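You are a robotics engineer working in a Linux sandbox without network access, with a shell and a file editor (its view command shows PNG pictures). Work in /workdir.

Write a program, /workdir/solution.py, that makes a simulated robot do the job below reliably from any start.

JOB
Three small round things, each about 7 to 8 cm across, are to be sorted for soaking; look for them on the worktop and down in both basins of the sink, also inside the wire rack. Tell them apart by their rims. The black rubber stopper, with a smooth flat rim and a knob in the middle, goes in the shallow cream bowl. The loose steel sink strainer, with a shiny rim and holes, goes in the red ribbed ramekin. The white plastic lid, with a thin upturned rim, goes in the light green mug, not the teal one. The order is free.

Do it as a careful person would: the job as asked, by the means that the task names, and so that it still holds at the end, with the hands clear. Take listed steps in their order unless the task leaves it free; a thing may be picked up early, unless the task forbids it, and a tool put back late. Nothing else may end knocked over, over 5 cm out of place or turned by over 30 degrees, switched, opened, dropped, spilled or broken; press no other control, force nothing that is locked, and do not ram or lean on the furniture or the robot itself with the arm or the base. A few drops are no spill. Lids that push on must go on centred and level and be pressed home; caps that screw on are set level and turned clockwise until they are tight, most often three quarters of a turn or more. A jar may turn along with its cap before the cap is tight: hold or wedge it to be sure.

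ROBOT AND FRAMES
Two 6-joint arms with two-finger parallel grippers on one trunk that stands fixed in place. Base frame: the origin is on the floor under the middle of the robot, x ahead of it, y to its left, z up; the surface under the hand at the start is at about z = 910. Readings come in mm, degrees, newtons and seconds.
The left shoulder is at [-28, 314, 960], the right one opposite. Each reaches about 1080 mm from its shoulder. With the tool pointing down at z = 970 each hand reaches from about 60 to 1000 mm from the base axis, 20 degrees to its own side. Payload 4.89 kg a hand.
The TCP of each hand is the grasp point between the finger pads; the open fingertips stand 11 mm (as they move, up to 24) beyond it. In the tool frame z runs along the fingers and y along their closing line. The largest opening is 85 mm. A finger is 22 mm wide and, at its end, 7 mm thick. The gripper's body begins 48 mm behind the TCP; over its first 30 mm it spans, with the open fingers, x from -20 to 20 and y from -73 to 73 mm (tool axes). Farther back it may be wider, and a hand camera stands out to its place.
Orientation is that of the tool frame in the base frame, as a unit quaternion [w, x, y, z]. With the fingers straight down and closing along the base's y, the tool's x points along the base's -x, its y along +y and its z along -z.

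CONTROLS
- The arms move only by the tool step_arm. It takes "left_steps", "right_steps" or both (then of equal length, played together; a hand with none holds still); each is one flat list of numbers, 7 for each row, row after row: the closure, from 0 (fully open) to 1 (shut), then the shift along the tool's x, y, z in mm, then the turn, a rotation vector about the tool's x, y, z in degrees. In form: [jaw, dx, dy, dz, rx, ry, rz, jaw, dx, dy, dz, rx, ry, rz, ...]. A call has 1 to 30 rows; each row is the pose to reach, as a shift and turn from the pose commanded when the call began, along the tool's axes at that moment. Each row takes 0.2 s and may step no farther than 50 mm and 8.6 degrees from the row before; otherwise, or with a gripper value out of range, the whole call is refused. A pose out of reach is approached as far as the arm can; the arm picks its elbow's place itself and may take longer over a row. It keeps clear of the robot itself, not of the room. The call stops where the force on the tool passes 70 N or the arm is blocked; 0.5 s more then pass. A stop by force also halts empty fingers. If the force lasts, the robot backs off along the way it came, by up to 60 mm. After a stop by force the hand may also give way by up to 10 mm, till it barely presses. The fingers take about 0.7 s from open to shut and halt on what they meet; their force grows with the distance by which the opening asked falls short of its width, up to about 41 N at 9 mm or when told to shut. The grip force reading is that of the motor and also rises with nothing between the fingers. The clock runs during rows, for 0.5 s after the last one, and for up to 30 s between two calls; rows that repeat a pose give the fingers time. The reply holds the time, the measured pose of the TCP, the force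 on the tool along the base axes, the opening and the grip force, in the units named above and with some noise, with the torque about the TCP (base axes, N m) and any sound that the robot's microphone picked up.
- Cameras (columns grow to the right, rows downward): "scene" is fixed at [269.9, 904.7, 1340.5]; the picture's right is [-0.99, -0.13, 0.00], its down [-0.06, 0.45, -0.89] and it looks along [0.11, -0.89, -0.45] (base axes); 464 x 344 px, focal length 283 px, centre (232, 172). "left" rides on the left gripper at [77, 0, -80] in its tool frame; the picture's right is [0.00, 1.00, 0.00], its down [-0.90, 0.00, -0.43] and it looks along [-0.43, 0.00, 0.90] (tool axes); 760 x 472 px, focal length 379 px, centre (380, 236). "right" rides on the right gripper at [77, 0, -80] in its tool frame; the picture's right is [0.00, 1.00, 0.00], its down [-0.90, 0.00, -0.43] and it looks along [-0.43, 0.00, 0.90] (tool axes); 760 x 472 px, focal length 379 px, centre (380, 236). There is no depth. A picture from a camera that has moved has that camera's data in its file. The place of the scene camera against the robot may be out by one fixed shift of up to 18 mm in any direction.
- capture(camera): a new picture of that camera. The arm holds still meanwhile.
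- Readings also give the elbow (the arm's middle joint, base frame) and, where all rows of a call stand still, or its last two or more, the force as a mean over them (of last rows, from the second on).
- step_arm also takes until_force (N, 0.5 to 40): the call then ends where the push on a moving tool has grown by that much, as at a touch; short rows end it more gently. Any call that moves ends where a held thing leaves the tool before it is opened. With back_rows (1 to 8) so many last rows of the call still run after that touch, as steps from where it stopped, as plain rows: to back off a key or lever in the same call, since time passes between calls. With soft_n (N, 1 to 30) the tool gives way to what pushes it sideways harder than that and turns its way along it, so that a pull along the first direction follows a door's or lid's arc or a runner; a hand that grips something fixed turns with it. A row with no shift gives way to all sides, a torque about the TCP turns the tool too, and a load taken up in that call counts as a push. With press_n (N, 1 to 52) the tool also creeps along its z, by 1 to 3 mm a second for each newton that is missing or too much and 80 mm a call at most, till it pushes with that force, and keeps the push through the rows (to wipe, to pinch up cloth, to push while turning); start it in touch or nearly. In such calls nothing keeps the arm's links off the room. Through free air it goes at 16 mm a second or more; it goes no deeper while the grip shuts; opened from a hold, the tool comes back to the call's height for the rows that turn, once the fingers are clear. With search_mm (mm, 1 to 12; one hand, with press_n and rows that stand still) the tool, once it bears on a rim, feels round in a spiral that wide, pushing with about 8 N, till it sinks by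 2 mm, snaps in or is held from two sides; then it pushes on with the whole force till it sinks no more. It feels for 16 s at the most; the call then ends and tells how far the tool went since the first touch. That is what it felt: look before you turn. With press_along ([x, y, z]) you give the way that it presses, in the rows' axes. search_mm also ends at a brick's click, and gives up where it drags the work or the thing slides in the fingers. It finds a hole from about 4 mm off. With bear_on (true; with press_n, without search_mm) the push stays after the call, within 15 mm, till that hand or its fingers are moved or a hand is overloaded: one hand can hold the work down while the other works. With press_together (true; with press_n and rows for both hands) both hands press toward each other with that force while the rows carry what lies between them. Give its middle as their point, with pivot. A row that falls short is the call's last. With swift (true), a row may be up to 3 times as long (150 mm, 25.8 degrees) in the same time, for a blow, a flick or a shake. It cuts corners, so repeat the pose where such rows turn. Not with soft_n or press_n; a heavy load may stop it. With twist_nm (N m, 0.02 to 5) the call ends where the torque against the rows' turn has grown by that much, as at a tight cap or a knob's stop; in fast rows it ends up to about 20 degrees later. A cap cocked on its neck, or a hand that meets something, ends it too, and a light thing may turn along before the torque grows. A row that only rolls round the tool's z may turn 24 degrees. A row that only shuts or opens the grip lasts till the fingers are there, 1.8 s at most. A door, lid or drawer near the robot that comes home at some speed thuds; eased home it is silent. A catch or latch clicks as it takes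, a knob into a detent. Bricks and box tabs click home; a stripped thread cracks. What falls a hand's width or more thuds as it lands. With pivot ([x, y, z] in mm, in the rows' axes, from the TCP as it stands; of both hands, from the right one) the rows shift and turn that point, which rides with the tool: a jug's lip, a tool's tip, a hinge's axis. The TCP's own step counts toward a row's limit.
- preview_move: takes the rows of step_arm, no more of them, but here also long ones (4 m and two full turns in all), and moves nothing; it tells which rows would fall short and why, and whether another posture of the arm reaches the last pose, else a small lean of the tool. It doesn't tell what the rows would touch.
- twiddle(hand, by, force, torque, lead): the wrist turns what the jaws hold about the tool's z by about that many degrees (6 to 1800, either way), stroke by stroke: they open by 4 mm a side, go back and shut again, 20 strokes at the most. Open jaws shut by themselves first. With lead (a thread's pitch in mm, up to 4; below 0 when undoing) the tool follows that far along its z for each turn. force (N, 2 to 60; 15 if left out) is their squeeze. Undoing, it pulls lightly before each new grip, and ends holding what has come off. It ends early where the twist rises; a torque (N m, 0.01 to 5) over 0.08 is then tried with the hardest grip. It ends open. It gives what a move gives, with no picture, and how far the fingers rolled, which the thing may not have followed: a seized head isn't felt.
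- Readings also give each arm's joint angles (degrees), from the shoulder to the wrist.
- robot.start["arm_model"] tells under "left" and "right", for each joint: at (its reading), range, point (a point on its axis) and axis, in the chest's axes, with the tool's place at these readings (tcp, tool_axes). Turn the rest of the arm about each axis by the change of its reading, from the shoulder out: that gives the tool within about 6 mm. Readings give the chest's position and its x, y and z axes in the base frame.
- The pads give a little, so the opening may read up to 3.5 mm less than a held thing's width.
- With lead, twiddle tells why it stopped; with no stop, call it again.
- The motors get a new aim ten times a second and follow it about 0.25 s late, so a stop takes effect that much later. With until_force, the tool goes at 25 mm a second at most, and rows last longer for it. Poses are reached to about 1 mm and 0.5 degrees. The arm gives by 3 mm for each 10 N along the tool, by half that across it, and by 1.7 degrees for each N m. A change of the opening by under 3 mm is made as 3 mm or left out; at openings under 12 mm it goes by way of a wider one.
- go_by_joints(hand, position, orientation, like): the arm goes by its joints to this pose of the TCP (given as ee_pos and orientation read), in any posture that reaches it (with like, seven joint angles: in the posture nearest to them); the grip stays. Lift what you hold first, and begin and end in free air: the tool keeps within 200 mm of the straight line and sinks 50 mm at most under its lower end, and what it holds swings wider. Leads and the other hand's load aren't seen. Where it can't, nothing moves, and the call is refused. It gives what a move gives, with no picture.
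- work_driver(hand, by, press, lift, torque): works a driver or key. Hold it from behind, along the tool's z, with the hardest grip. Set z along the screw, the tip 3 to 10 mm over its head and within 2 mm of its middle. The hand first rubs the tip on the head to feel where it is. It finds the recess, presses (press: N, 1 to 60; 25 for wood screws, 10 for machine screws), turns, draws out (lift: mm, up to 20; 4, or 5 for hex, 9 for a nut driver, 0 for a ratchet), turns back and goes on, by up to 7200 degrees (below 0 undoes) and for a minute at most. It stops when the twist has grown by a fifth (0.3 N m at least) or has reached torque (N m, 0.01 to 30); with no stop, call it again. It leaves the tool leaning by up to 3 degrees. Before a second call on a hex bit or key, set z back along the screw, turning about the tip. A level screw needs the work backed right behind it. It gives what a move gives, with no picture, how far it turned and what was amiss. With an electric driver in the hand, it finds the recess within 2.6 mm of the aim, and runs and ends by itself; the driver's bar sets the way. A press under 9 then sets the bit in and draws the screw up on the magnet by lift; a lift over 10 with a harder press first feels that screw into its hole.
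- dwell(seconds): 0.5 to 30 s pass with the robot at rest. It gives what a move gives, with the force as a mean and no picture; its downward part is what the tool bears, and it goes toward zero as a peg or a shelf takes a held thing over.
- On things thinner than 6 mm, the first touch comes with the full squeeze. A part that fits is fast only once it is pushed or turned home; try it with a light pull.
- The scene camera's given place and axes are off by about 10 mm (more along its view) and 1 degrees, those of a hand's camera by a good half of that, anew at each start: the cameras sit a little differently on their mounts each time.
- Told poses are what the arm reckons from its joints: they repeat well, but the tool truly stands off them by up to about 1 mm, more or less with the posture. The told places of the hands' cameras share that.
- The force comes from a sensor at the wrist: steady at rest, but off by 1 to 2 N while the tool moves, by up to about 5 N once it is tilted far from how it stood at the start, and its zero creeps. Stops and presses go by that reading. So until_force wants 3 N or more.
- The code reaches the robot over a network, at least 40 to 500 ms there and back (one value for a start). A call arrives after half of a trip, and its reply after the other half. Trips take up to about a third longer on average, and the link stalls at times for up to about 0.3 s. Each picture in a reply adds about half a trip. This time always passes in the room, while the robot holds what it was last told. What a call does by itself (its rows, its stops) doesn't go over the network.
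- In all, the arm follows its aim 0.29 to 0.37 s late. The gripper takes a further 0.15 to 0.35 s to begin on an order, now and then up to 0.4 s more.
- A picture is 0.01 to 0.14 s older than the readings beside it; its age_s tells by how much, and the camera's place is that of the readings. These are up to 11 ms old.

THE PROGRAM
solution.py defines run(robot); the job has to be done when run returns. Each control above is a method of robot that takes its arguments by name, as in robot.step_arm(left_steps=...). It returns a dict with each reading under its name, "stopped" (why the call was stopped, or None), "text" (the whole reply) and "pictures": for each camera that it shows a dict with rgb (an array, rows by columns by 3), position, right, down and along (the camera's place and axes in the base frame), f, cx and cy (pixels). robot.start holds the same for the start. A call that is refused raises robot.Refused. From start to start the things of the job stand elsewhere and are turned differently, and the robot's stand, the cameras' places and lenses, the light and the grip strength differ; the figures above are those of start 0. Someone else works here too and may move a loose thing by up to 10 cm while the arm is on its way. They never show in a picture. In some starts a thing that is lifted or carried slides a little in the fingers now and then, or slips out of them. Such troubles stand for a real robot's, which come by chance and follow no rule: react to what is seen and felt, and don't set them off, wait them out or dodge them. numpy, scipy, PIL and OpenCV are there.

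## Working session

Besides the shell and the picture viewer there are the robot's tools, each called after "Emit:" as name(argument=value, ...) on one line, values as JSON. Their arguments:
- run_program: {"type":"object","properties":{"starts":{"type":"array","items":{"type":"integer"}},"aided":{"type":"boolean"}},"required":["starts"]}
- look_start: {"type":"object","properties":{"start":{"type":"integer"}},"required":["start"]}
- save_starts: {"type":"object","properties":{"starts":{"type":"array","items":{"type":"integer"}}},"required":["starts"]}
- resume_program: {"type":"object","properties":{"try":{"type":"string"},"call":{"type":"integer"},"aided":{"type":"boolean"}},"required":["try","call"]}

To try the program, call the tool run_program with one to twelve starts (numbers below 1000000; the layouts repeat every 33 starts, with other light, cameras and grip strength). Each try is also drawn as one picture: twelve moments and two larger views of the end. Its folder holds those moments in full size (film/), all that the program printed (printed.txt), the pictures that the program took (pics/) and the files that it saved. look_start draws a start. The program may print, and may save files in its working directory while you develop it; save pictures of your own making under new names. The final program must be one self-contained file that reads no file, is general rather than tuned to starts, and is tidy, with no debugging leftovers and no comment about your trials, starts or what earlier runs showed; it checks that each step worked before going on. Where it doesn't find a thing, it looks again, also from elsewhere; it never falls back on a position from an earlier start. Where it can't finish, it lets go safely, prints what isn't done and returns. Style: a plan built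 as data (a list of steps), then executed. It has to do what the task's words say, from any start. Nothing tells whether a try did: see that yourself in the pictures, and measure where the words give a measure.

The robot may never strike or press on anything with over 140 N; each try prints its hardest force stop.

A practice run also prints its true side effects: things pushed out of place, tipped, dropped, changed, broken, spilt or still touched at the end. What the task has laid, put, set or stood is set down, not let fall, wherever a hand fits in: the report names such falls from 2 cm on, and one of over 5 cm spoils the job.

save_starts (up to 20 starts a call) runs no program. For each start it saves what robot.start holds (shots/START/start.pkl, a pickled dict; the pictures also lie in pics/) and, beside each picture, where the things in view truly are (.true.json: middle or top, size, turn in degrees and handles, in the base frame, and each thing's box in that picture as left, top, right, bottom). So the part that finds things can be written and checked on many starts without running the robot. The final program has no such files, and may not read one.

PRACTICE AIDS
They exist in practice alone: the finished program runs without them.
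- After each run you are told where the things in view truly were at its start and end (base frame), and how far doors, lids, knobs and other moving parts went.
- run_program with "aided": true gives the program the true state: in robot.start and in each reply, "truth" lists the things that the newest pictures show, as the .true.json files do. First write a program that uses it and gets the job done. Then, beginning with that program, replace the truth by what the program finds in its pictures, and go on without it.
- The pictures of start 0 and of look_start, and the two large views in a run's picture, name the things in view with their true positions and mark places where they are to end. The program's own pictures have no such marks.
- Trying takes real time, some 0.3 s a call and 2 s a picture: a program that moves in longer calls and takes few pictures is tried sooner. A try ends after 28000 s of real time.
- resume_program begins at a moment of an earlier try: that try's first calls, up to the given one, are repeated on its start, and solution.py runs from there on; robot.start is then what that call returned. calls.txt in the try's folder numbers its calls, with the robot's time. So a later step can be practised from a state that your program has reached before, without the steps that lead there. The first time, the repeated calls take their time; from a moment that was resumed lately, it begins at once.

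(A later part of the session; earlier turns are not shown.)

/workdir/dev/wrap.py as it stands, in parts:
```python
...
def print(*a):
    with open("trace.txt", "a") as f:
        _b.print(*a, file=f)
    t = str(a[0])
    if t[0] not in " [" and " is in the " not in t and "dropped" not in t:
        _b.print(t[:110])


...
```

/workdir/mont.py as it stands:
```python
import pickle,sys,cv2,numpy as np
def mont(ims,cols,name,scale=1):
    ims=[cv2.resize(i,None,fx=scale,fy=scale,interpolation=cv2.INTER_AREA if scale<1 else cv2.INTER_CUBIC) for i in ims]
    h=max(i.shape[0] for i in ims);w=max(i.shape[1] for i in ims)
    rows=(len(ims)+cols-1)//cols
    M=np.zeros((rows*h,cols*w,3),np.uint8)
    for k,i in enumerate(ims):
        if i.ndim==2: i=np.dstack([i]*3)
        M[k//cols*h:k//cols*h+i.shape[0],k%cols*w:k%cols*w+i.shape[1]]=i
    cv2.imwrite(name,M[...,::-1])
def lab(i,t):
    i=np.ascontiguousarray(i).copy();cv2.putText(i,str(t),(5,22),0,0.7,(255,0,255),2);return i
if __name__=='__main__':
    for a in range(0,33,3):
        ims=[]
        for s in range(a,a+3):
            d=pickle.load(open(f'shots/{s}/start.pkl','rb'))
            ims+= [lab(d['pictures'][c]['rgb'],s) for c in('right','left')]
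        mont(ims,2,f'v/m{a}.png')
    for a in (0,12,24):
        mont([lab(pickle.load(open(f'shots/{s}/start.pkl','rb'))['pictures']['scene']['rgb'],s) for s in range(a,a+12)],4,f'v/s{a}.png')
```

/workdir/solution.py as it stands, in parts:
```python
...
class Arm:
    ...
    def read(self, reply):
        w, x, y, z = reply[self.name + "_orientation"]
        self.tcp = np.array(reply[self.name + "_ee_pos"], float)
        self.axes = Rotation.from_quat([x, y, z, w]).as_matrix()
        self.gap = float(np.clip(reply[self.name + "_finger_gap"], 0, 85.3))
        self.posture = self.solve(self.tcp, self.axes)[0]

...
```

```bash
cd /workdir && cat src/p1_model.py
```

```text
"""Sort the sink stopper, the sink strainer and the plastic lid into their dishes.

Lengths are in mm. Poses are in the robot's base frame. The kitchen is described in the
sink's frame: the origin is the middle of the sink's front edge, the first axis runs to the
back, the second to the left. Every loose thing of the job is found in the pictures.
"""
import contextlib
import copy
import itertools
from dataclasses import dataclass

import cv2
import numpy as np
from scipy import ndimage, optimize
from scipy.sparse import csgraph
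from scipy.spatial.transform import Rotation

UP = np.array([0.0, 0.0, 1.0])

# ---------------------------------------------------------------- the kitchen and its things

WORKTOP, WORKTOP_UNDERSIDE, WORKTOP_FRONT = 910.0, 880.0, -122.0
SINK_LENGTH, SINK_HALF_WIDTH, BASIN_FLOOR, DIVIDER_TOP = 460.0, 390.0, 638.0, 772.0
RACK_MIDDLE, RACK_HALF, RACK_FLOOR, RACK_TOP = (224.0, -189.0), (189.0, 158.0), 655.0, 755.0
DRAIN = (327.0, 151.0)

# Room that the arms leave alone, as capsules (one end, other end, radius).
KEEP_OUT = [
    ((513, 0, 910), (513, 0, 1210), 40),         # tap: riser, arc, spout and lever
    ((513, 0, 1210), (480, 8, 1280), 32),
    ((480, 8, 1280), (416, 25, 1303), 32),
    ((416, 25, 1303), (345, 43, 1270), 32),
    ((345, 43, 1270), (303, 54, 1170), 34),
    ((513, 0, 1070), (453, -107, 1131), 28),
    ((520, -290, 915), (520, 370, 915), 65),     # ledge behind the sink
    ((530, 367, 910), (510, 367, 1000), 50),     # soap dispenser
    ((720, 230, 950), (720, 230, 960), 150),     # fruit bowl
    ((602, -346, 910), (602, -346, 1100), 80),   # vase and flowers
    ((602, -346, 1300), (602, -346, 1380), 185),
    ((428, -773, 910), (428, -773, 985), 55),    # back row of the worktop
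    ((608, -810, 910), (608, -810, 1030), 60),
    ((518, -983, 910), (518, -983, 1040), 80),
    ((548, -1263, 910), (548, -1263, 980), 160),
    ((860, -1300, 1000), (860, -600, 1000), 190),
]


@dataclass(frozen=True)
class Thing:
    """A thing to be sorted, and how the fingers take it. Heights count from its foot."""
    name: str
    radius: float
    height: float
    width: float       # between the pads
    squeeze: float     # the opening that is asked for to hold it
    opening: float     # on the way in and out
    grip_z: float      # middle of the part that is gripped
    tips_z: float      # lowest point of the fingertips
    side_lean: int     # degrees that the tool may lean along its closing line
    slack: float       # degrees that the thing may be off level when it is let go
    off_centre: float = 0    # how far beside its middle the pads take it
    handle: float = 0

    def distance(self, offsets):
        return corner_distance(norm(offsets[:, :2]) - self.radius, offsets[:, 2] - self.height)


@dataclass(frozen=True)
class Dish:
    """A dish on the worktop. Heights count from the worktop."""
    name: str
    radius: float
    height: float
    handle: float      # how far anything stands out beyond the rim
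    seat_z: float      # where the foot of its thing is when the fingers open
    leeway: float      # a touch more than this over the seat is a touch on the rim
    narrow: bool       # too narrow for the fingers with the thing between them

    def distance(self, offsets):
        out = norm(offsets[:, :2]) - self.radius
        return corner_distance(np.maximum(-4 - out, out), offsets[:, 2] - self.height)


STOPPER = Thing("sink stopper", 40.5, 25, 30, 18, 60, 17, 10.5, 0, 12)
UPTURNED_STOPPER = Thing("upturned sink stopper", 40.5, 25, 66, 48, 85, 21, 9, 0, 15, 20)
STRAINER = Thing("sink strainer", 41, 31, 12, 0, 23, 25, 10.5, 15, 8)
LID = Thing("plastic lid", 31, 10, 62, 49, 80, 6, 1.5, 0, 45)
TURNED_OVER = {STOPPER: UPTURNED_STOPPER, UPTURNED_STOPPER: STOPPER}    # what a fall may make of a thing
BOWL = Dish("cream bowl", 87, 45, 0, 8, 28, False)
RAMEKIN = Dish("red ramekin", 44.5, 46, 0, 24, 17, False)
MUG = Dish("light green mug", 42.5, 90, 40, 90, 6, True)

# Sights: a place in the sink's frame, the camera's distance, the slant of the view (mm back and
# to the left for each mm down) and the spin of the hand in degrees (None for any).
RIGHT_WORKTOP_SIGHTS = [
    ((150, -760, WORKTOP), 480, (0.15, 0), 0), ((120, -560, WORKTOP), 450, (0.15, 0.2), 80),
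    ((100, -640, WORKTOP), 340, (0.5, 0), 0), ((130, -720, WORKTOP), 400, (0, -0.2), -80),
    ((60, -560, WORKTOP), 330, (0, 0), 40), ((60, -760, WORKTOP), 330, (0.3, 0), -40),
]
LEFT_WORKTOP_SIGHTS = [
    ((100, -450, WORKTOP), 450, (0.1, -0.2), 0), ((100, -480, WORKTOP), 420, (0.15, -0.2), 80),
    ((60, -500, WORKTOP), 330, (0.3, -0.5), 0), ((80, -480, WORKTOP), 370, (0, 0), -80),
    ((60, -560, WORKTOP), 330, (0, -0.2), 40), ((60, -560, WORKTOP), 330, (0.3, -0.3), -40),
]
SINK_SIGHTS = [((224, -210, 700), 400, slant, None)
               for slant in ((0, 0), (0, 0.4), (0.4, 0), (-0.3, 0), (0, -0.45))]
SINK_SIGHTS += [((210, 200, BASIN_FLOOR), 460, (0.1, 0), None)]
SEARCH_SIGHTS = [((a, b, WORKTOP), 420, (0.2, 0), None) for a in (20, 300) for b in (-560, -860)]
SEARCH_SIGHTS += [((-40, b, WORKTOP), 400, (0, 0), None) for b in (-220, 150)]
SEARCH_SIGHTS += [((120, 520, WORKTOP), 420, (0.2, 0), None), ((100, -1120, WORKTOP), 420, (0, 0), None)]
SEARCH_SIGHTS += [((a, b, BASIN_FLOOR if b > 0 else RACK_FLOOR), 370, (0, 0), None)
                  for a in (130, 320) for b in (-280, -120, 130, 270)]

# Places for a held thing to pass: along the strip in front of the sink, and over the worktop.
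CARRY_SPOTS = [(WORKTOP_FRONT / 2, b, WORKTOP + 60) for b in range(-440, 400, 75)]
CARRY_SPOTS += [(a, b, WORKTOP + height) for a in range(-40, 400, 70) for b in range(-460, -1000, -70)
                for height in (55, 90, 135)]

# The room that the arms keep on their way: more as long as the sink's place is not sure.
WIDE_MARGIN, MARGIN = 70.0, 30.0

PLAN = [
    ("find_sink", {}),
    ("calibrate", {"hand": "right", "sights": RIGHT_WORKTOP_SIGHTS}),
    ("place_sink", {"margin": WIDE_MARGIN}),
    ("calibrate", {"hand": "left", "sights": LEFT_WORKTOP_SIGHTS}),
    ("place_sink", {"margin": MARGIN}),
    ("survey", {"hand": "left", "sights": SINK_SIGHTS}),
    ("place_sink", {"margin": MARGIN}),
    ("map_room", {"items": [BOWL, MUG, RAMEKIN, LID, STOPPER, STRAINER]}),
    ("sort", {"thing": LID, "dish": MUG}),
    ("sort", {"thing": STOPPER, "dish": BOWL}),
    ("sort", {"thing": STRAINER, "dish": RAMEKIN}),
    ("review", {}),
    ("clear_hands", {}),
]
ATTEMPTS = 10


class Trouble(Exception):
    """Something did not go as planned."""


class NoWay(Trouble):
    """An arm cannot get to where it is wanted."""


class Hopeless(Trouble):
    """Trying again would not help."""


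class Blocked(Hopeless):
    """An arm has met something on a way that seemed free."""


class Lost(Trouble):
    """A thing or dish has to be looked for, beginning at a place."""

    def __init__(self, item, place, why):
        super().__init__(f"the {item.name} {why}")
        self.item, self.place = item, place


# ---------------------------------------------------------------- geometry

def dot(u, v):
    return np.einsum("...i,...i", u, v)


def norm(v):
    return np.sqrt(dot(v, v))


def turn_z(angle):
    return Rotation.from_rotvec([0, 0, angle]).as_matrix()


def tool_axes(angles):
    """Tool axes for rows of (yaw, pitch, roll) in degrees; all zero is straight down."""
    turned = Rotation.from_euler("ZYX", np.asarray(angles) * [1, -1, 1], degrees=True)
    return turned.as_matrix() * [-1, 1, -1]


def capsule_distance(points, a, b, radius):
    line, rel = b - a, points - a
    t = np.clip(dot(rel, line) / dot(line, line), 0, 1)
    return norm(rel - t[..., None] * line) - radius


def corner_distance(u, v):
    """Signed distance to the solid where both u and v are negative."""
    return np.where(np.minimum(u, v) > 0, np.sqrt(u * u + v * v), np.maximum(u, v))


def circle(radius, count):
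    angle = np.arange(count) * 2 * np.pi / count
    return radius * np.column_stack([np.cos(angle), np.sin(angle), np.zeros(count)])


# ---------------------------------------------------------------- the arms

def link_angle(gap):
    return np.arcsin((gap / 2 - 5.65) / 57.4)


def finger_reach(gap):
    """How far the fingertips stand beyond the TCP at this opening."""
    return 57.4 * np.cos(link_angle(gap)) - 32.9


def hand_balls(gap):
    """The hand as balls (x, y, z, radius) in its tool frame, without the very fingertips."""
    tip, swing = finger_reach(gap), link_angle(85.3) - link_angle(gap)
    knuckle = np.array([30.6 + 31.5 * np.cos(swing) + 4.1 * np.sin(swing),
                        -83.5 + 31.5 * np.sin(swing) - 4.1 * np.cos(swing)])
    joint = np.array([gap / 2 + 25.5, tip - 51])
    finger = [(gap / 2 + 7, tip - 20), (gap / 2 + 8, tip - 35), (gap / 2 + 10, tip - 48)]
    finger += list(np.linspace(joint, knuckle, 5))
    balls = [(x, side * y, z, 8) for y, z in finger for side in (-1, 1) for x in (-6, 6)]
    balls += [(0, y, z, 21) for y, z in ((0, -65), (-22, -82), (22, -82), (-24, -100), (24, -100))]
    balls += [(0, 0, z, 43) for z in (-128, -155, -190, -225, -262)]
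    balls += [(81, 0, -100, 24), (52, 0, -115, 12), (-45, 0, -95, 21), (-45, 0, -114, 21)]
    return np.array(balls, float)


@dataclass
class Hold:
    """A held thing with its foot and its upright axis in the tool frame."""
    thing: Thing
    foot: np.ndarray
    axes: np.ndarray

    def balls(self):
        ring = circle(self.thing.radius - 12, 10) + 12 * UP
        return np.column_stack([self.foot + ring @ self.axes.T, np.full(len(ring), 12.0)])


class Arm:
    """One arm. A posture is (bearing, upper arm, forearm, wrist link, side lean, spin) in rad."""
    UPPER, FORE, WRIST, TOOL, OFFSET = 425.0, 392.0, 100.0, 242.0, 134.0
    TRAVEL = np.array([650.0, 550.0, 400.0, 220.0, 220.0, 70.0])    # mm of motion for each rad

    def __init__(self, name, start):
        self.name = name
        self.side = 1 if name == "left" else -1
        self.base = np.add(start["chest position"], start["arm_model"][name]["point"][0])
        self.mount = np.zeros(6)    # correction of the camera's told place and axes
        self.white = np.full(3, 200, np.float32)    # the worktop's colour in this camera
        self.misses = []            # tool poses in which the fingers got hold of nothing
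        self.closure = 0.0
        self.hold = None
        self.read(start)

    def read(self, reply):
        w, x, y, z = reply[self.name + "_orientation"]
        self.tcp = np.array(reply[self.name + "_ee_pos"], float)
        self.axes = Rotation.from_quat([x, y, z, w]).as_matrix()
        self.gap = float(np.clip(reply[self.name + "_finger_gap"], 0, 85.3))
        self.posture = self.solve(self.tcp, self.axes)[0]

    @staticmethod
    def plane(bearing):
        out = np.stack([np.cos(bearing), np.sin(bearing), 0 * bearing], -1)
        return out, np.cross(UP, out)

    def chain(self, posture):
        """The links as capsules, the TCP and the tool axes."""
        out, left = self.plane(posture[..., 0])
        sin, cos = np.sin(posture)[..., None], np.cos(posture)[..., None]
        upper, fore, link = (out * sin[..., i, :] + UP * cos[..., i, :] for i in (1, 2, 3))
        inward = -self.side * left
        z = np.cross(left, link) * cos[..., 4, :] - inward * sin[..., 4, :]
        x = -link * cos[..., 5, :] + np.cross(z, link) * sin[..., 5, :]
        shoulder = self.base + 138 * inward
        elbow = self.base + 7 * inward + self.UPPER * upper
        wrist = elbow + self.FORE * fore
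        bend = wrist + (self.OFFSET - 7) * inward
        head = bend + self.WRIST * link
        links = [(shoulder, elbow + 131 * inward, 58), (elbow, elbow + 140 * inward, 64),
                 (elbow, wrist, 53), (wrist - 30 * inward, bend, 54), (bend - 10 * link, head, 52)]
        return links, head + self.TOOL * z, np.stack([x, np.cross(z, x), z], -1)

    def solve(self, tcp, axes):
        """The elbow-up posture for each pose, and whether the joints allow it."""
        x, z = axes[..., 0], axes[..., 2]
        head = tcp - self.TOOL * z - self.base
        span = np.maximum(np.hypot(head[..., 0], head[..., 1]), self.OFFSET)
        bearing = np.arctan2(head[..., 1], head[..., 0]) + self.side * np.arcsin(self.OFFSET / span)
        out, left = self.plane(bearing)
        lean = np.arcsin(self.side * dot(z, left))
        pitch = np.arctan2(-z[..., 2], dot(z, out))
        link = out * np.sin(pitch)[..., None] + UP * np.cos(pitch)[..., None]
        spin = np.arctan2(dot(x, np.cross(z, link)), -dot(x, link))
        r, h = dot(head - self.WRIST * link, out), dot(head - self.WRIST * link, UP)
        cos = (r * r + h * h - self.UPPER ** 2 - self.FORE ** 2) / (2 * self.UPPER * self.FORE)
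        bend = np.arccos(np.clip(cos, -1, 1))
        upper = np.arctan2(r, h) - np.arctan2(self.FORE * np.sin(bend),
                                              self.UPPER + self.FORE * np.cos(bend))
        posture = np.stack([bearing, upper, upper + bend, pitch, lean, spin], -1)
        return posture, self.allows(posture) & (span > self.OFFSET + 25)

    @staticmethod
    def allows(posture):
        bearing, upper, fore, pitch, lean, spin = np.degrees(np.moveaxis(posture, -1, 0))
        return ((abs(bearing) < 130) & (abs(upper - 15) < 85) & (abs(fore - upper - 84) < 72)
                & (abs(pitch - 90) < 65) & (abs(lean) < 50) & (abs(spin) < 170))

    def capsules(self):
        """The whole arm as it stands, for the other arm to keep off."""
        links, tcp, axes = self.chain(self.posture)
        return links + [(tcp - 30 * axes[:, 2], tcp - self.TOOL * axes[:, 2], 95),
                        (self.base - 160 * UP, self.base + 10 * UP, 75)]

    def clearance(self, posture, room, gap, hold=None):
        """The least distance from the arm and its load to anything else, for each posture."""
        links, tcp, axes = self.chain(posture)
        balls = hand_balls(gap) if hold is None else np.vstack([hand_balls(gap), hold.balls()])
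        hand = tcp[:, None] + balls[:, :3] @ np.swapaxes(axes, 1, 2)
        points, radii = [hand], [balls[:, 3]]
        for (a, b, radius), count, first in zip(links, (4, 2, 10, 5, 4), (0.4, 0, 0, 0, 0)):
            points.append(np.stack([a + t * (b - a) for t in np.linspace(first, 1, count)], 1))
            radii.append(np.full(count, radius))
        radii = np.concatenate(radii)
        free = room.distance(np.concatenate(points, 1).reshape(-1, 3), self, room.margin + 75)
        free = np.min(free.reshape(-1, len(radii)) - radii, 1)
        (shoulder, elbow, radius), big = links[0], balls[:, 3] > 20
        own = [(shoulder[:, None], elbow[:, None], radius + 10),
               (self.base, shoulder[:, None], 75), (self.base - 160 * UP, self.base, 80)]
        for capsule in own:
            free = np.minimum(free, np.min(capsule_distance(hand[:, big], *capsule) - balls[big, 3], 1))
        # The shoulder's housing dips below the worktop. It moves little, so it needs less room.
        for point in (self.base + 1.3 * (shoulder - self.base), shoulder + 0.2 * (elbow - shoulder)):
            free = np.minimum(free, 4 * (room.furniture_distance(point) - 62))
        return free


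# ---------------------------------------------------------------- what the arms must not touch

def outside_rack(local):
    """How far places in the sink's frame lie outside the rack's rim."""
    u, v = (abs(local[..., i] - RACK_MIDDLE[i]) - RACK_HALF[i] for i in (0, 1))
    return np.maximum(np.maximum(u, v), (u + v + 38) / np.sqrt(2))


class Room:
    """The kitchen as far as it is known: the sink's place, the things seen, the rack's load."""
    CELL, GRID_CORNER, GRID_SHAPE = 4.0, np.array([0.0, -390.0, 650.0]), (116, 98, 60)

    def __init__(self, arms):
        self.arms = arms
        self.places = {}        # thing or dish -> its foot
        self.margin = WIDE_MARGIN
        self.rack_load = None   # distance to what lies in the rack, on a grid
        self.handle_way = None  # the level direction in which the mug's handle stands out
        self.set_sink((0, 0, 0))

    def without(self, thing, arms=False):
        """The same room with a thing taken out, and with the arms out of each other's way."""
        room = copy.copy(self)
        room.places = {item: foot for item, foot in self.places.items() if item is not thing}
        room.arms = [] if arms else self.arms
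        return room

    def set_sink(self, pose):
        self.sink = np.array(pose, float)
        self.origin, self.axes = np.array([pose[0], pose[1], 0.0]), turn_z(pose[2])

    def to_sink(self, points):
        return (points - self.origin) @ self.axes

    def to_base(self, points):
        return np.asarray(points, float) @ self.axes.T + self.origin

    def zone_floor(self, point):
        """The height of what a thing at this place stands on."""
        a, b, _ = self.to_sink(point)
        if not (0 < a < SINK_LENGTH and abs(b) < SINK_HALF_WIDTH):
            return WORKTOP
        return BASIN_FLOOR if b > 0 else RACK_FLOOR

    def handle_distance(self, dish, offsets):
        """The distance to a dish's handle, which counts as all round unless its side is known."""
        out = norm(offsets[..., :2]) - dish.radius
        ring = corner_distance(np.maximum(-4 - out, out - dish.handle), offsets[..., 2] - dish.height + 10)
        if self.handle_way is None:
            return ring
        along = np.maximum(offsets @ self.handle_way, 0)[..., None] * self.handle_way
        return np.maximum(ring, norm((offsets - along)[..., :2]) - 10)

    def way_from_under(self, thing):
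        """The level shift that brings a thing out from under the rims and handles next to it."""
        shift = np.zeros(3)
        for dish, foot in self.places.items():
            away = (self.places[thing] - foot) * (1 - UP)
            if isinstance(dish, Dish) and norm(away) > 0.8 * dish.radius:
                reach = dish.radius + dish.handle * (self.handle_distance(dish, away) < thing.radius)
                shift += away * max((reach + thing.radius + 6) / norm(away) - 1, 0)
        return shift

    def kept_out(self, point):
        local = self.to_sink(point)
        return any(capsule_distance(local, np.array(a), np.array(b), radius) < -20 for a, b, radius in KEEP_OUT)

    def furniture_distance(self, points):
        a, b, z = np.moveaxis(self.to_sink(points), -1, 0)
        inset = 3 + 20 * np.clip((WORKTOP_UNDERSIDE - z) / 240, 0, 1)
        wall = np.minimum(np.minimum(a, SINK_LENGTH - a), SINK_HALF_WIDTH - abs(b)) - inset
        top = corner_distance(np.maximum(wall, WORKTOP_FRONT - a), z - WORKTOP)
        divider = corner_distance(abs(b) - 20, z - DIVIDER_TOP - 3)
        return np.minimum(np.minimum(top, divider), z - BASIN_FLOOR)

    def rack_distance(self, local):
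        outside = outside_rack(local)
        slope = 0.22 * np.maximum(RACK_TOP - local[..., 2], 0)
        free = corner_distance(abs(outside + slope) - 2, local[..., 2] - RACK_TOP)
        if self.rack_load is None:
            return np.minimum(free, corner_distance(outside, local[..., 2] - RACK_TOP - 80))
        cell = np.moveaxis((local - self.GRID_CORNER) / self.CELL, -1, 0)
        load = ndimage.map_coordinates(self.rack_load, cell, order=1, cval=200)
        return np.minimum(free, load)

    def distance(self, points, arm, enough):
        """The distance from each point to the nearest obstacle; beyond enough it is not exact."""
        free = self.furniture_distance(points)
        low = points[:, 2] < WORKTOP
        free[low] = np.minimum(free[low], self.rack_distance(self.to_sink(points[low])))
        x, y, z = points.T.copy()

        def round_about(a, b, reach):
            (x0, y0, z0), (x1, y1, z1) = np.minimum(a, b) - reach, np.maximum(a, b) + reach
            return np.flatnonzero((x > x0) & (x < x1) & (y > y0) & (y < y1) & (z > z0) & (z < z1))

        capsules = [(self.to_base(a), self.to_base(b), radius) for a, b, radius in KEEP_OUT]
        capsules.append((700 * UP, 1700 * UP, 70))    # the robot's mast
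        capsules += [c for other in self.arms if other is not arm for c in other.capsules()]
        for a, b, radius in capsules:
            near = round_about(a, b, radius + enough)
            free[near] = np.minimum(free[near], capsule_distance(points[near], a, b, radius))
        for item, foot in self.places.items():
            near = round_about(foot, foot + item.height * UP, item.radius + item.handle + enough)
            free[near] = np.minimum(free[near], item.distance(points[near] - foot))
            if item.handle:
                free[near] = np.minimum(free[near], self.handle_distance(item, points[near] - foot))
        return free


def find_route(arm, start, goal, room):
    """Postures that lead from the start to the goal without touching anything."""
    rng = np.random.default_rng(0)
    ends = np.minimum(arm.clearance(np.array([start, goal]), room, arm.gap, arm.hold), room.margin) - 2
    hand_ends = room.to_sink(arm.chain(np.array([start, goal]))[1])
    front = min(WORKTOP_FRONT + 80, hand_ends[:, 0].min() - 10) if arm.hold else -np.inf

    def length(a, b):
        return norm((a - b) * Arm.TRAVEL)

    def passable(way):
        wanted = np.minimum(ends[0] + 0.12 * length(way, start), ends[1] + 0.12 * length(way, goal))
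        free = arm.clearance(way, room, arm.gap, arm.hold) >= np.minimum(wanted, room.margin)
        return free & (room.to_sink(arm.chain(way)[1])[:, 0] > front)

    def straight(a, b):
        return passable(np.linspace(a, b, int(length(a, b) / 18) + 2)).all()

    def shortened(way):
        for _ in range(70):
            if len(way) < 3:
                break
            i, j = np.sort(rng.choice(len(way) - 1, 2, replace=False))
            a, b = (way[k] + rng.random() * (way[k + 1] - way[k]) for k in (i, j))
            if straight(a, b):
                way = way[:i + 1] + [a, b] + way[j + 1:]
        kept = [way[0]]
        for via, following in zip(way[1:], way[2:]):
            if not straight(kept[-1], following):
                kept.append(via)
        return kept[1:] + way[-1:]

    if straight(start, goal):
        return [goal]
    share = np.clip(rng.uniform(-0.3, 1.3, (2500, 1)), 0, 1)
    spread = np.linspace(100, 400, 2500)[:, None] * [1, 1, 1, 0.12, 0.12, 0.08] / Arm.TRAVEL
    aims = start + share * (goal - start) + rng.normal(0, spread)
    trees = [[[start]], [[goal]]]    # ways that grow from either end until two of them meet
    for turn, aim in enumerate(aims[Arm.allows(aims)]):
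        own, other = trees[turn % 2], trees[1 - turn % 2]
        way = own[np.argmin(length(np.array([way[-1] for way in own]), aim))]
        new = way[-1] + (aim - way[-1]) * min(1, rng.uniform(60, 260) / length(aim, way[-1]))
        if straight(way[-1], new):
            own.append(way + [new])
            mate = other[np.argmin(length(np.array([way[-1] for way in other]), new))]
            if straight(new, mate[-1]):
                whole = own[-1] + mate[::-1]
                return shortened(whole[::-1] if turn % 2 else whole)
    raise NoWay(f"the {arm.name} arm has no free way")
```

```bash
cd /workdir && cat src/p4_grip.py src/p5_body.py
```

```text
# ---------------------------------------------------------------- choosing how to reach

@dataclass
class Reach:
    """A tool pose at a thing or a dish, and the straight way out from it."""
    cost: float
    tcp: np.ndarray
    axes: np.ndarray
    way_out: np.ndarray


def orientations(side_lean, step=15):
    angles = np.array(list(itertools.product(range(0, 360, step), range(-45, 46, 5),
                                             range(-side_lean, side_lean + 1, 5))), float)
    return tool_axes(angles)


def lean_of(axes):
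    return np.degrees(np.arccos(np.clip(-axes[..., 2, 2], -1, 1)))


def tips_drop(axes, gap):
    """How far the fingertips' lowest corner lies below their middle."""
    return 11 * abs(axes[..., 2, 0]) + (gap / 2 + 7.5) * abs(axes[..., 2, 1])


def grip_tcp(thing, foot, axes):
    """The TCP that has the pads on the thing, with the fingertips just clear of what is below."""
    rise = thing.grip_z - thing.tips_z - tips_drop(axes, thing.opening)
    slope = axes[..., 2, 0]
    across = np.sign(slope) * (np.clip(rise / np.maximum(abs(slope), 1e-6), -11, 11) - 11) / 2
    if thing.off_centre:
        across = np.where(slope > 0.01, -1, 1) * thing.off_centre
    along = finger_reach(thing.width) + (rise - across * slope) / axes[..., 2, 2]
    return foot + thing.grip_z * UP - across[..., None] * axes[..., 0] - along[..., None] * axes[..., 2]


def release_tcp(hold, seat, axes, narrow):
    """The TCP that has the held thing on its seat, or the fingertips just over a narrow mouth."""
    thing, upright = hold.thing, axes @ hold.axes[:, 2]
    tcp = seat + thing.height / 2 * (UP - upright) - axes @ hold.foot
    if narrow:
        tips = finger_reach(thing.width) * -axes[..., 2, 2] + tips_drop(axes, thing.width)
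        tcp[..., 2] = seat[2] + tips + 2
    return tcp


def reach_costs(arm, room, tcp, axes, way_out, gap, hold=None):
    """A cost for each pose with its way out: upright and roomy is best; inf if it can't be."""
    shares = np.array([0, 0.15, 0.3, 0.5, 0.75, 1])
    way = tcp[:, None] + shares[:, None] * way_out[:, None]
    postures, allowed = arm.solve(way, np.repeat(axes[:, None], len(shares), 1))
    costs = np.full(len(tcp), np.inf)
    usable = np.flatnonzero(allowed.all(1) & (np.ptp(postures[..., 5], axis=1) < 1))
    usable = usable[arm.clearance(postures[usable, 0], room, gap) > -3]
    for part in np.array_split(usable, len(usable) // 100 + 1) if len(usable) else []:
        free = arm.clearance(postures[part].reshape(-1, 6), room, gap).reshape(len(part), -1)
        outer = arm.clearance(postures[part, -1], room, gap, hold)
        least, pose = free.min(1), np.degrees(postures[part, 0])
        cost = (lean_of(axes[part]) + 5 * np.maximum(12 - least, 0) + np.maximum(25 - outer, 0)
                + 0.04 * abs(pose[:, 5]) + 0.5 * np.maximum(25 - (pose[:, 2] - pose[:, 1]), 0))
        costs[part] = np.where((least > -3) & (outer > 3), cost, np.inf)
    return costs


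def grip_options(arm, room, thing, foot, axes):
    tcp = grip_tcp(thing, foot, axes)
    way_out = -axes[..., 2] * (90 if foot[2] > WORKTOP - 20 else 140)
    costs = reach_costs(arm, room, tcp, axes, way_out, thing.opening)
    for missed_tcp, missed_axes in arm.misses:
        costs += 40 * (norm(tcp - missed_tcp) < 15) * (np.sum(axes * missed_axes, (1, 2)) > 2.75)
    return costs, tcp, way_out


def release_costs(arm, room, thing, seat, narrow, axes):
    """For each way to grip, the cost of the best release at the seat that it allows."""
    tcp = grip_tcp(thing, seat, axes)
    costs = reach_costs(arm, room, tcp + 2 * narrow * UP, axes, 90 * UP + 0 * tcp, thing.opening)
    usable = np.isfinite(costs)
    if not usable.any():
        return costs
    off_level = np.degrees(np.arccos(np.clip(axes[:, 2] @ axes[usable, 2].T, -1, 1)))
    return np.where(off_level <= thing.slack, costs[usable] + 0.8 * off_level, np.inf).min(1)


def plan_grip(arm, room, thing, foot, seat, narrow, keep=None):
    """The best grip that also lets the thing be put on the seat; keep is a favoured one."""
    axes = orientations(thing.side_lean)
    costs, tcp, way_out = grip_options(arm, room, thing, foot, axes)
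    if np.isfinite(costs).any():
        costs = costs + release_costs(arm, room, thing, seat, narrow, axes)
    favour = 0 if keep is None else 8 * np.all(abs(axes - keep) < 1e-6, (1, 2))
    best = np.argmin(costs - favour)
    return Reach(costs[best], tcp[best], axes[best], way_out[best])


def plan_release(arm, room, seat, narrow):
    """The best pose in which to let go of the held thing."""
    hold = arm.hold
    axes = np.concatenate([orientations(hold.thing.side_lean), arm.axes[None]])
    off_level = np.degrees(np.arccos(np.clip(axes[:, 2] @ hold.axes[:, 2], -1, 1)))
    axes, off_level = (values[off_level <= hold.thing.slack] for values in (axes, off_level))
    tcp = release_tcp(hold, seat, axes, narrow)
    way_out = (55 if narrow else 90) * UP
    costs = reach_costs(arm, room, tcp, axes, way_out + 0 * tcp, hold.thing.opening, hold)
    spin = np.degrees(abs(arm.solve(tcp, axes)[0][:, 5] - arm.posture[5]))
    costs = costs + 1.5 * off_level + 0.08 * spin
    best = np.argmin(costs)
    if costs[best] == np.inf:
        raise NoWay(f"the {arm.name} hand cannot put the {hold.thing.name} there")
    return Reach(costs[best], tcp[best], axes[best], way_out)


def least_lift(arm, room, way_out):
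    """As little of the way out as brings a load from the worktop into free air."""
    lifts = np.linspace(0.4, 1, 4)[:, None] * way_out
    postures = arm.solve(arm.tcp + lifts, np.array([arm.axes] * len(lifts)))[0]
    free = arm.clearance(postures, room, arm.gap, arm.hold) > room.margin
    return lifts[np.argmax(free)] if free.any() and arm.tcp[2] > WORKTOP else way_out


def carry_risk(room, feet):
    """How bad these places are for a held thing: high up, near an edge, over a dish or against one."""
    local, height = room.to_sink(feet), feet[..., 2] - WORKTOP
    inset, over_basin = worktop_inset(local), (local[..., 0] > 0) & (local[..., 1] > 30)
    risk, tight = ramp(inset, 65, 20) * np.where(over_basin, 0.3, 1), False
    for item, foot in room.places.items():
        out = norm((feet - foot)[..., :2]) - item.radius
        risk = np.maximum(risk, 0.6 * ramp(out, 45, 0))
        if isinstance(item, Dish):
            tight |= (out < item.handle + 42 + MARGIN) & (height < item.height + MARGIN) & (inset > 0)
    fall = np.where((inset > 0) & (height > MARGIN), height, np.maximum(height, 90))
    return (risk + 0.2) * fall / 90 + 2 * tight


def carry_vias(arm, goal, room):
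    """Postures on the way to the goal that keep a held thing low over bare worktop where they can."""
    _, tcp, axes = arm.chain(np.array([arm.posture, goal]))
    start, end = tcp + axes @ arm.hold.foot

    def within_reach(feet):
        share = norm(feet - start) / (norm(feet - start) + norm(feet - end) + 1e-6)
        between = arm.posture + share[:, None] * (goal - arm.posture)
        axes = arm.chain(between)[2]
        postures, usable = arm.solve(feet - axes @ arm.hold.foot, axes)
        usable &= abs(postures - between)[:, 5] < np.pi / 2
        usable &= arm.clearance(postures, room, arm.gap, arm.hold) > room.margin
        return feet[usable], postures[usable]

    stops = np.vstack([start, end, within_reach(room.to_base(CARRY_SPOTS))[0]])
    legs = np.linspace(stops[:, None] + 0 * stops, stops + 0 * stops[:, None], 24)
    costs = carry_risk(room, legs).mean(0) * norm(legs[-1] - legs[0]) + 12
    following, way = csgraph.dijkstra(costs, indices=1, return_predecessors=True)[1], [0]
    while way[-1] != 1:
        way.append(following[way[-1]])
    way = stops[way]
    feet = [np.linspace(a, b, int(norm(b - a) / 160) + 1, endpoint=False) for a, b in zip(way, way[1:])]
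    feet = np.vstack(feet)[1:]
    feet = feet[feet[:, 2] > WORKTOP]
    return within_reach(feet)[1] if len(feet) else []


def plan_route(arm, goal, room):
    """Postures that lead to the goal; with a load, by the safer way round if that is free."""
    if arm.hold:
        stops = [arm.posture, *carry_vias(arm, goal, room), goal]
        with contextlib.suppress(NoWay):
            return [via for a, b in zip(stops, stops[1:]) for via in find_route(arm, a, b, room)]
    return find_route(arm, arm.posture, goal, room)


def look_postures(arm, room, target, distance, slant, spin):
    """Postures that show the target above the fingers, best first.

    The view should run along slant (sink frame, per mm of descent), the hand be spun by spin.
    """
    angles = itertools.product(range(0, 360, 15), range(-40, 41, 8), range(-24, 25, 8))
    axes = np.repeat(tool_axes(list(angles)), 3, 0)
    farther = np.tile([0, 0.2, 0.45], len(axes) // 3)
    ray = axes @ [-0.27, 0, 0.963]
    eye = target - ray * (distance * (1 + farther))[:, None]
    postures, allowed = arm.solve(eye - axes @ [77, 0, -80], axes)
    wanted = room.axes @ [slant[0], slant[1], -1]
    costs = np.degrees(np.arccos(np.clip(ray @ wanted / norm(wanted), -1, 1)))
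    costs += 40 * farther + 0.15 * lean_of(axes)
    if spin is None:
        costs += 0.04 * np.degrees(abs(postures[:, 5] - arm.posture[5]) + abs(postures[:, 5]))
    else:
        costs += 0.4 * abs(np.degrees(postures[:, 5]) - spin)
    shares = np.linspace(0, 0.75, 12)[:, None]
    sight = room.furniture_distance(eye[:, None] + shares * (target - eye)[:, None])
    allowed &= np.all(sight > 40 * shares[:, 0], 1)
    order = [i for i in np.argsort(costs) if allowed[i]]
    for first in range(0, len(order), 100):
        some = postures[order[first:first + 100]]
        yield from some[arm.clearance(some, room, arm.gap, arm.hold) > room.margin + 10]


# ---------------------------------------------------------------- moving and looking

class Body:
    """Moves the arms, works the fingers and takes pictures."""
    ROW_MM, ROW_DEGREES, CALL_ROWS = 35.0, 5.5, 28

    def __init__(self, robot):
        self.robot = robot
        self.arms = {name: Arm(name, robot.start) for name in ("right", "left")}
        self.room = Room(list(self.arms.values()))

    def play(self, arm, poses, **options):
        """Go through tool poses, one a row; tell why the arm was stopped, if it was."""
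        for first in range(0, len(poses), self.CALL_ROWS):
            part, rows = poses[first:first + self.CALL_ROWS], []
            for tcp, axes in part + part[-1:] * 2:
                turn = Rotation.from_matrix(arm.axes.T @ axes).as_rotvec(degrees=True)
                rows += [arm.closure, *((tcp - arm.tcp) @ arm.axes), *turn]
            reply = self.robot.step_arm(**{arm.name + "_steps": list(map(float, rows))}, **options)
            arm.read(reply)
            dropped = "left the tool" in str(reply["stopped"])
            if arm.hold and (dropped or arm.gap < arm.hold.thing.squeeze + 3):
                thing, foot = arm.hold.thing, arm.tcp + arm.axes @ arm.hold.foot
                arm.hold = None
                raise Lost(thing, foot, "slipped out of the fingers")
            if dropped:
                raise Trouble(f"what slipped has only now left the {arm.name} hand")
            if reply["stopped"]:
                return reply["stopped"]
        return None

    def go_straight(self, arm, tcp, axes=None, row_mm=ROW_MM, **options):
        turn = np.zeros(3) if axes is None else Rotation.from_matrix(arm.axes.T @ axes).as_rotvec()
        count = int(max(norm(tcp - arm.tcp) / row_mm, np.degrees(norm(turn)) / self.ROW_DEGREES)) + 1
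        poses = [(arm.tcp + t * (tcp - arm.tcp), arm.axes @ Rotation.from_rotvec(t * turn).as_matrix())
                 for t in np.arange(1, count + 1) / count]
        return self.play(arm, poses, **options)

    def feel_towards(self, arm, tcp, axes=None, force=5.0):
        """Go slowly to a place or to the first touch; True if it touched."""
        return bool(self.go_straight(arm, tcp, axes, 5.0, until_force=force))

    def go_round(self, arm, goal):
        """Go to a posture by a free way."""
        start = arm.posture
        poses = [arm.chain(start)[1:]]
        for via in plan_route(arm, goal, self.room):
            _, tcp, axes = arm.chain(np.linspace(start, via, 40))
            turns = Rotation.from_matrix(np.swapaxes(axes[:-1], 1, 2) @ axes[1:]).magnitude()
            rows = 39 * max(norm(np.diff(tcp, axis=0)).max() / self.ROW_MM,
                            np.degrees(turns.max()) / self.ROW_DEGREES)
            poses += zip(*arm.chain(np.linspace(start, via, int(np.ceil(rows)) + 1)[1:])[1:])
            start = via
        stopped = self.play(arm, poses)
        if stopped:
            reached = int(np.argmin([norm(tcp - arm.tcp) for tcp, _ in poses]))
            self.go_straight(arm, *poses[max(reached - 2, 0)])
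            raise Blocked(f"the {arm.name} arm met something: {stopped}")
        if norm(arm.tcp - poses[-1][0]) > 10:
            raise NoWay(f"the {arm.name} arm fell short")

    def go_to(self, arm, tcp, axes):
        self.go_round(arm, arm.solve(tcp, axes)[0])

    def set_gap(self, arm, gap):
        arm.closure = float(np.clip(1 - gap / 85, 0, 1))
        arm.read(self.robot.step_arm(**{arm.name + "_steps": [arm.closure, 0, 0, 0, 0, 0, 0] * 3}))

    def park(self, arm):
        """Fold an arm up at its own side, high over everything."""
        rests = np.radians([[arm.side * bearing, -28, 55, 90, 0, 0] for bearing in range(50, -21, -10)])
        rest = rests[np.argmax(arm.clearance(rests, self.room, arm.gap) > self.room.margin + 10)]
        if norm((arm.posture - rest) * Arm.TRAVEL) > 30:
            self.go_round(arm, rest)

    def make_way_for(self, arm):
        for other in self.arms.values():
            if other is not arm:
                self.park(other)

    def look(self, arm):
        return View(self.robot.capture(camera=arm.name)["pictures"][arm.name], arm)

    def look_at(self, arm, target, distance, slant=(0, 0), spin=None):
        """A view of a place, as nearly in the way asked for as the arm can get."""
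        postures = look_postures(arm, self.room, target, distance, slant, spin)
        for posture in itertools.islice(postures, 0, 12, 3):
            try:
                self.go_round(arm, posture)
            except NoWay:
                continue
            return self.look(arm)
        raise NoWay(f"the {arm.name} camera cannot get a view of that place")
```

```bash
cd /workdir && cp -r src dev/src_v043 && python3 -c "import ast;ast.parse(open('solution.py').read());print('ok')" && grep -n "truth\|open(\|np.save\|imwrite" solution.py; cat endv.py
```

```text
ok
import sys,glob,cv2,numpy as np
from PIL import Image
from mont import *
ims=[]
for d in sorted(glob.glob(f'runs/{sys.argv[1]}_start*'),key=lambda d:int(d.split('start')[1])):
    P=sorted(glob.glob(d+'/pics/*.png'))
    for p in P[-3:]:
        ims.append(lab(np.ascontiguousarray(np.array(Image.open(p).convert('RGB'))[20:300,230:530]),d.split('start')[1]))
mont(ims,6,'v/a.png',0.95)
```

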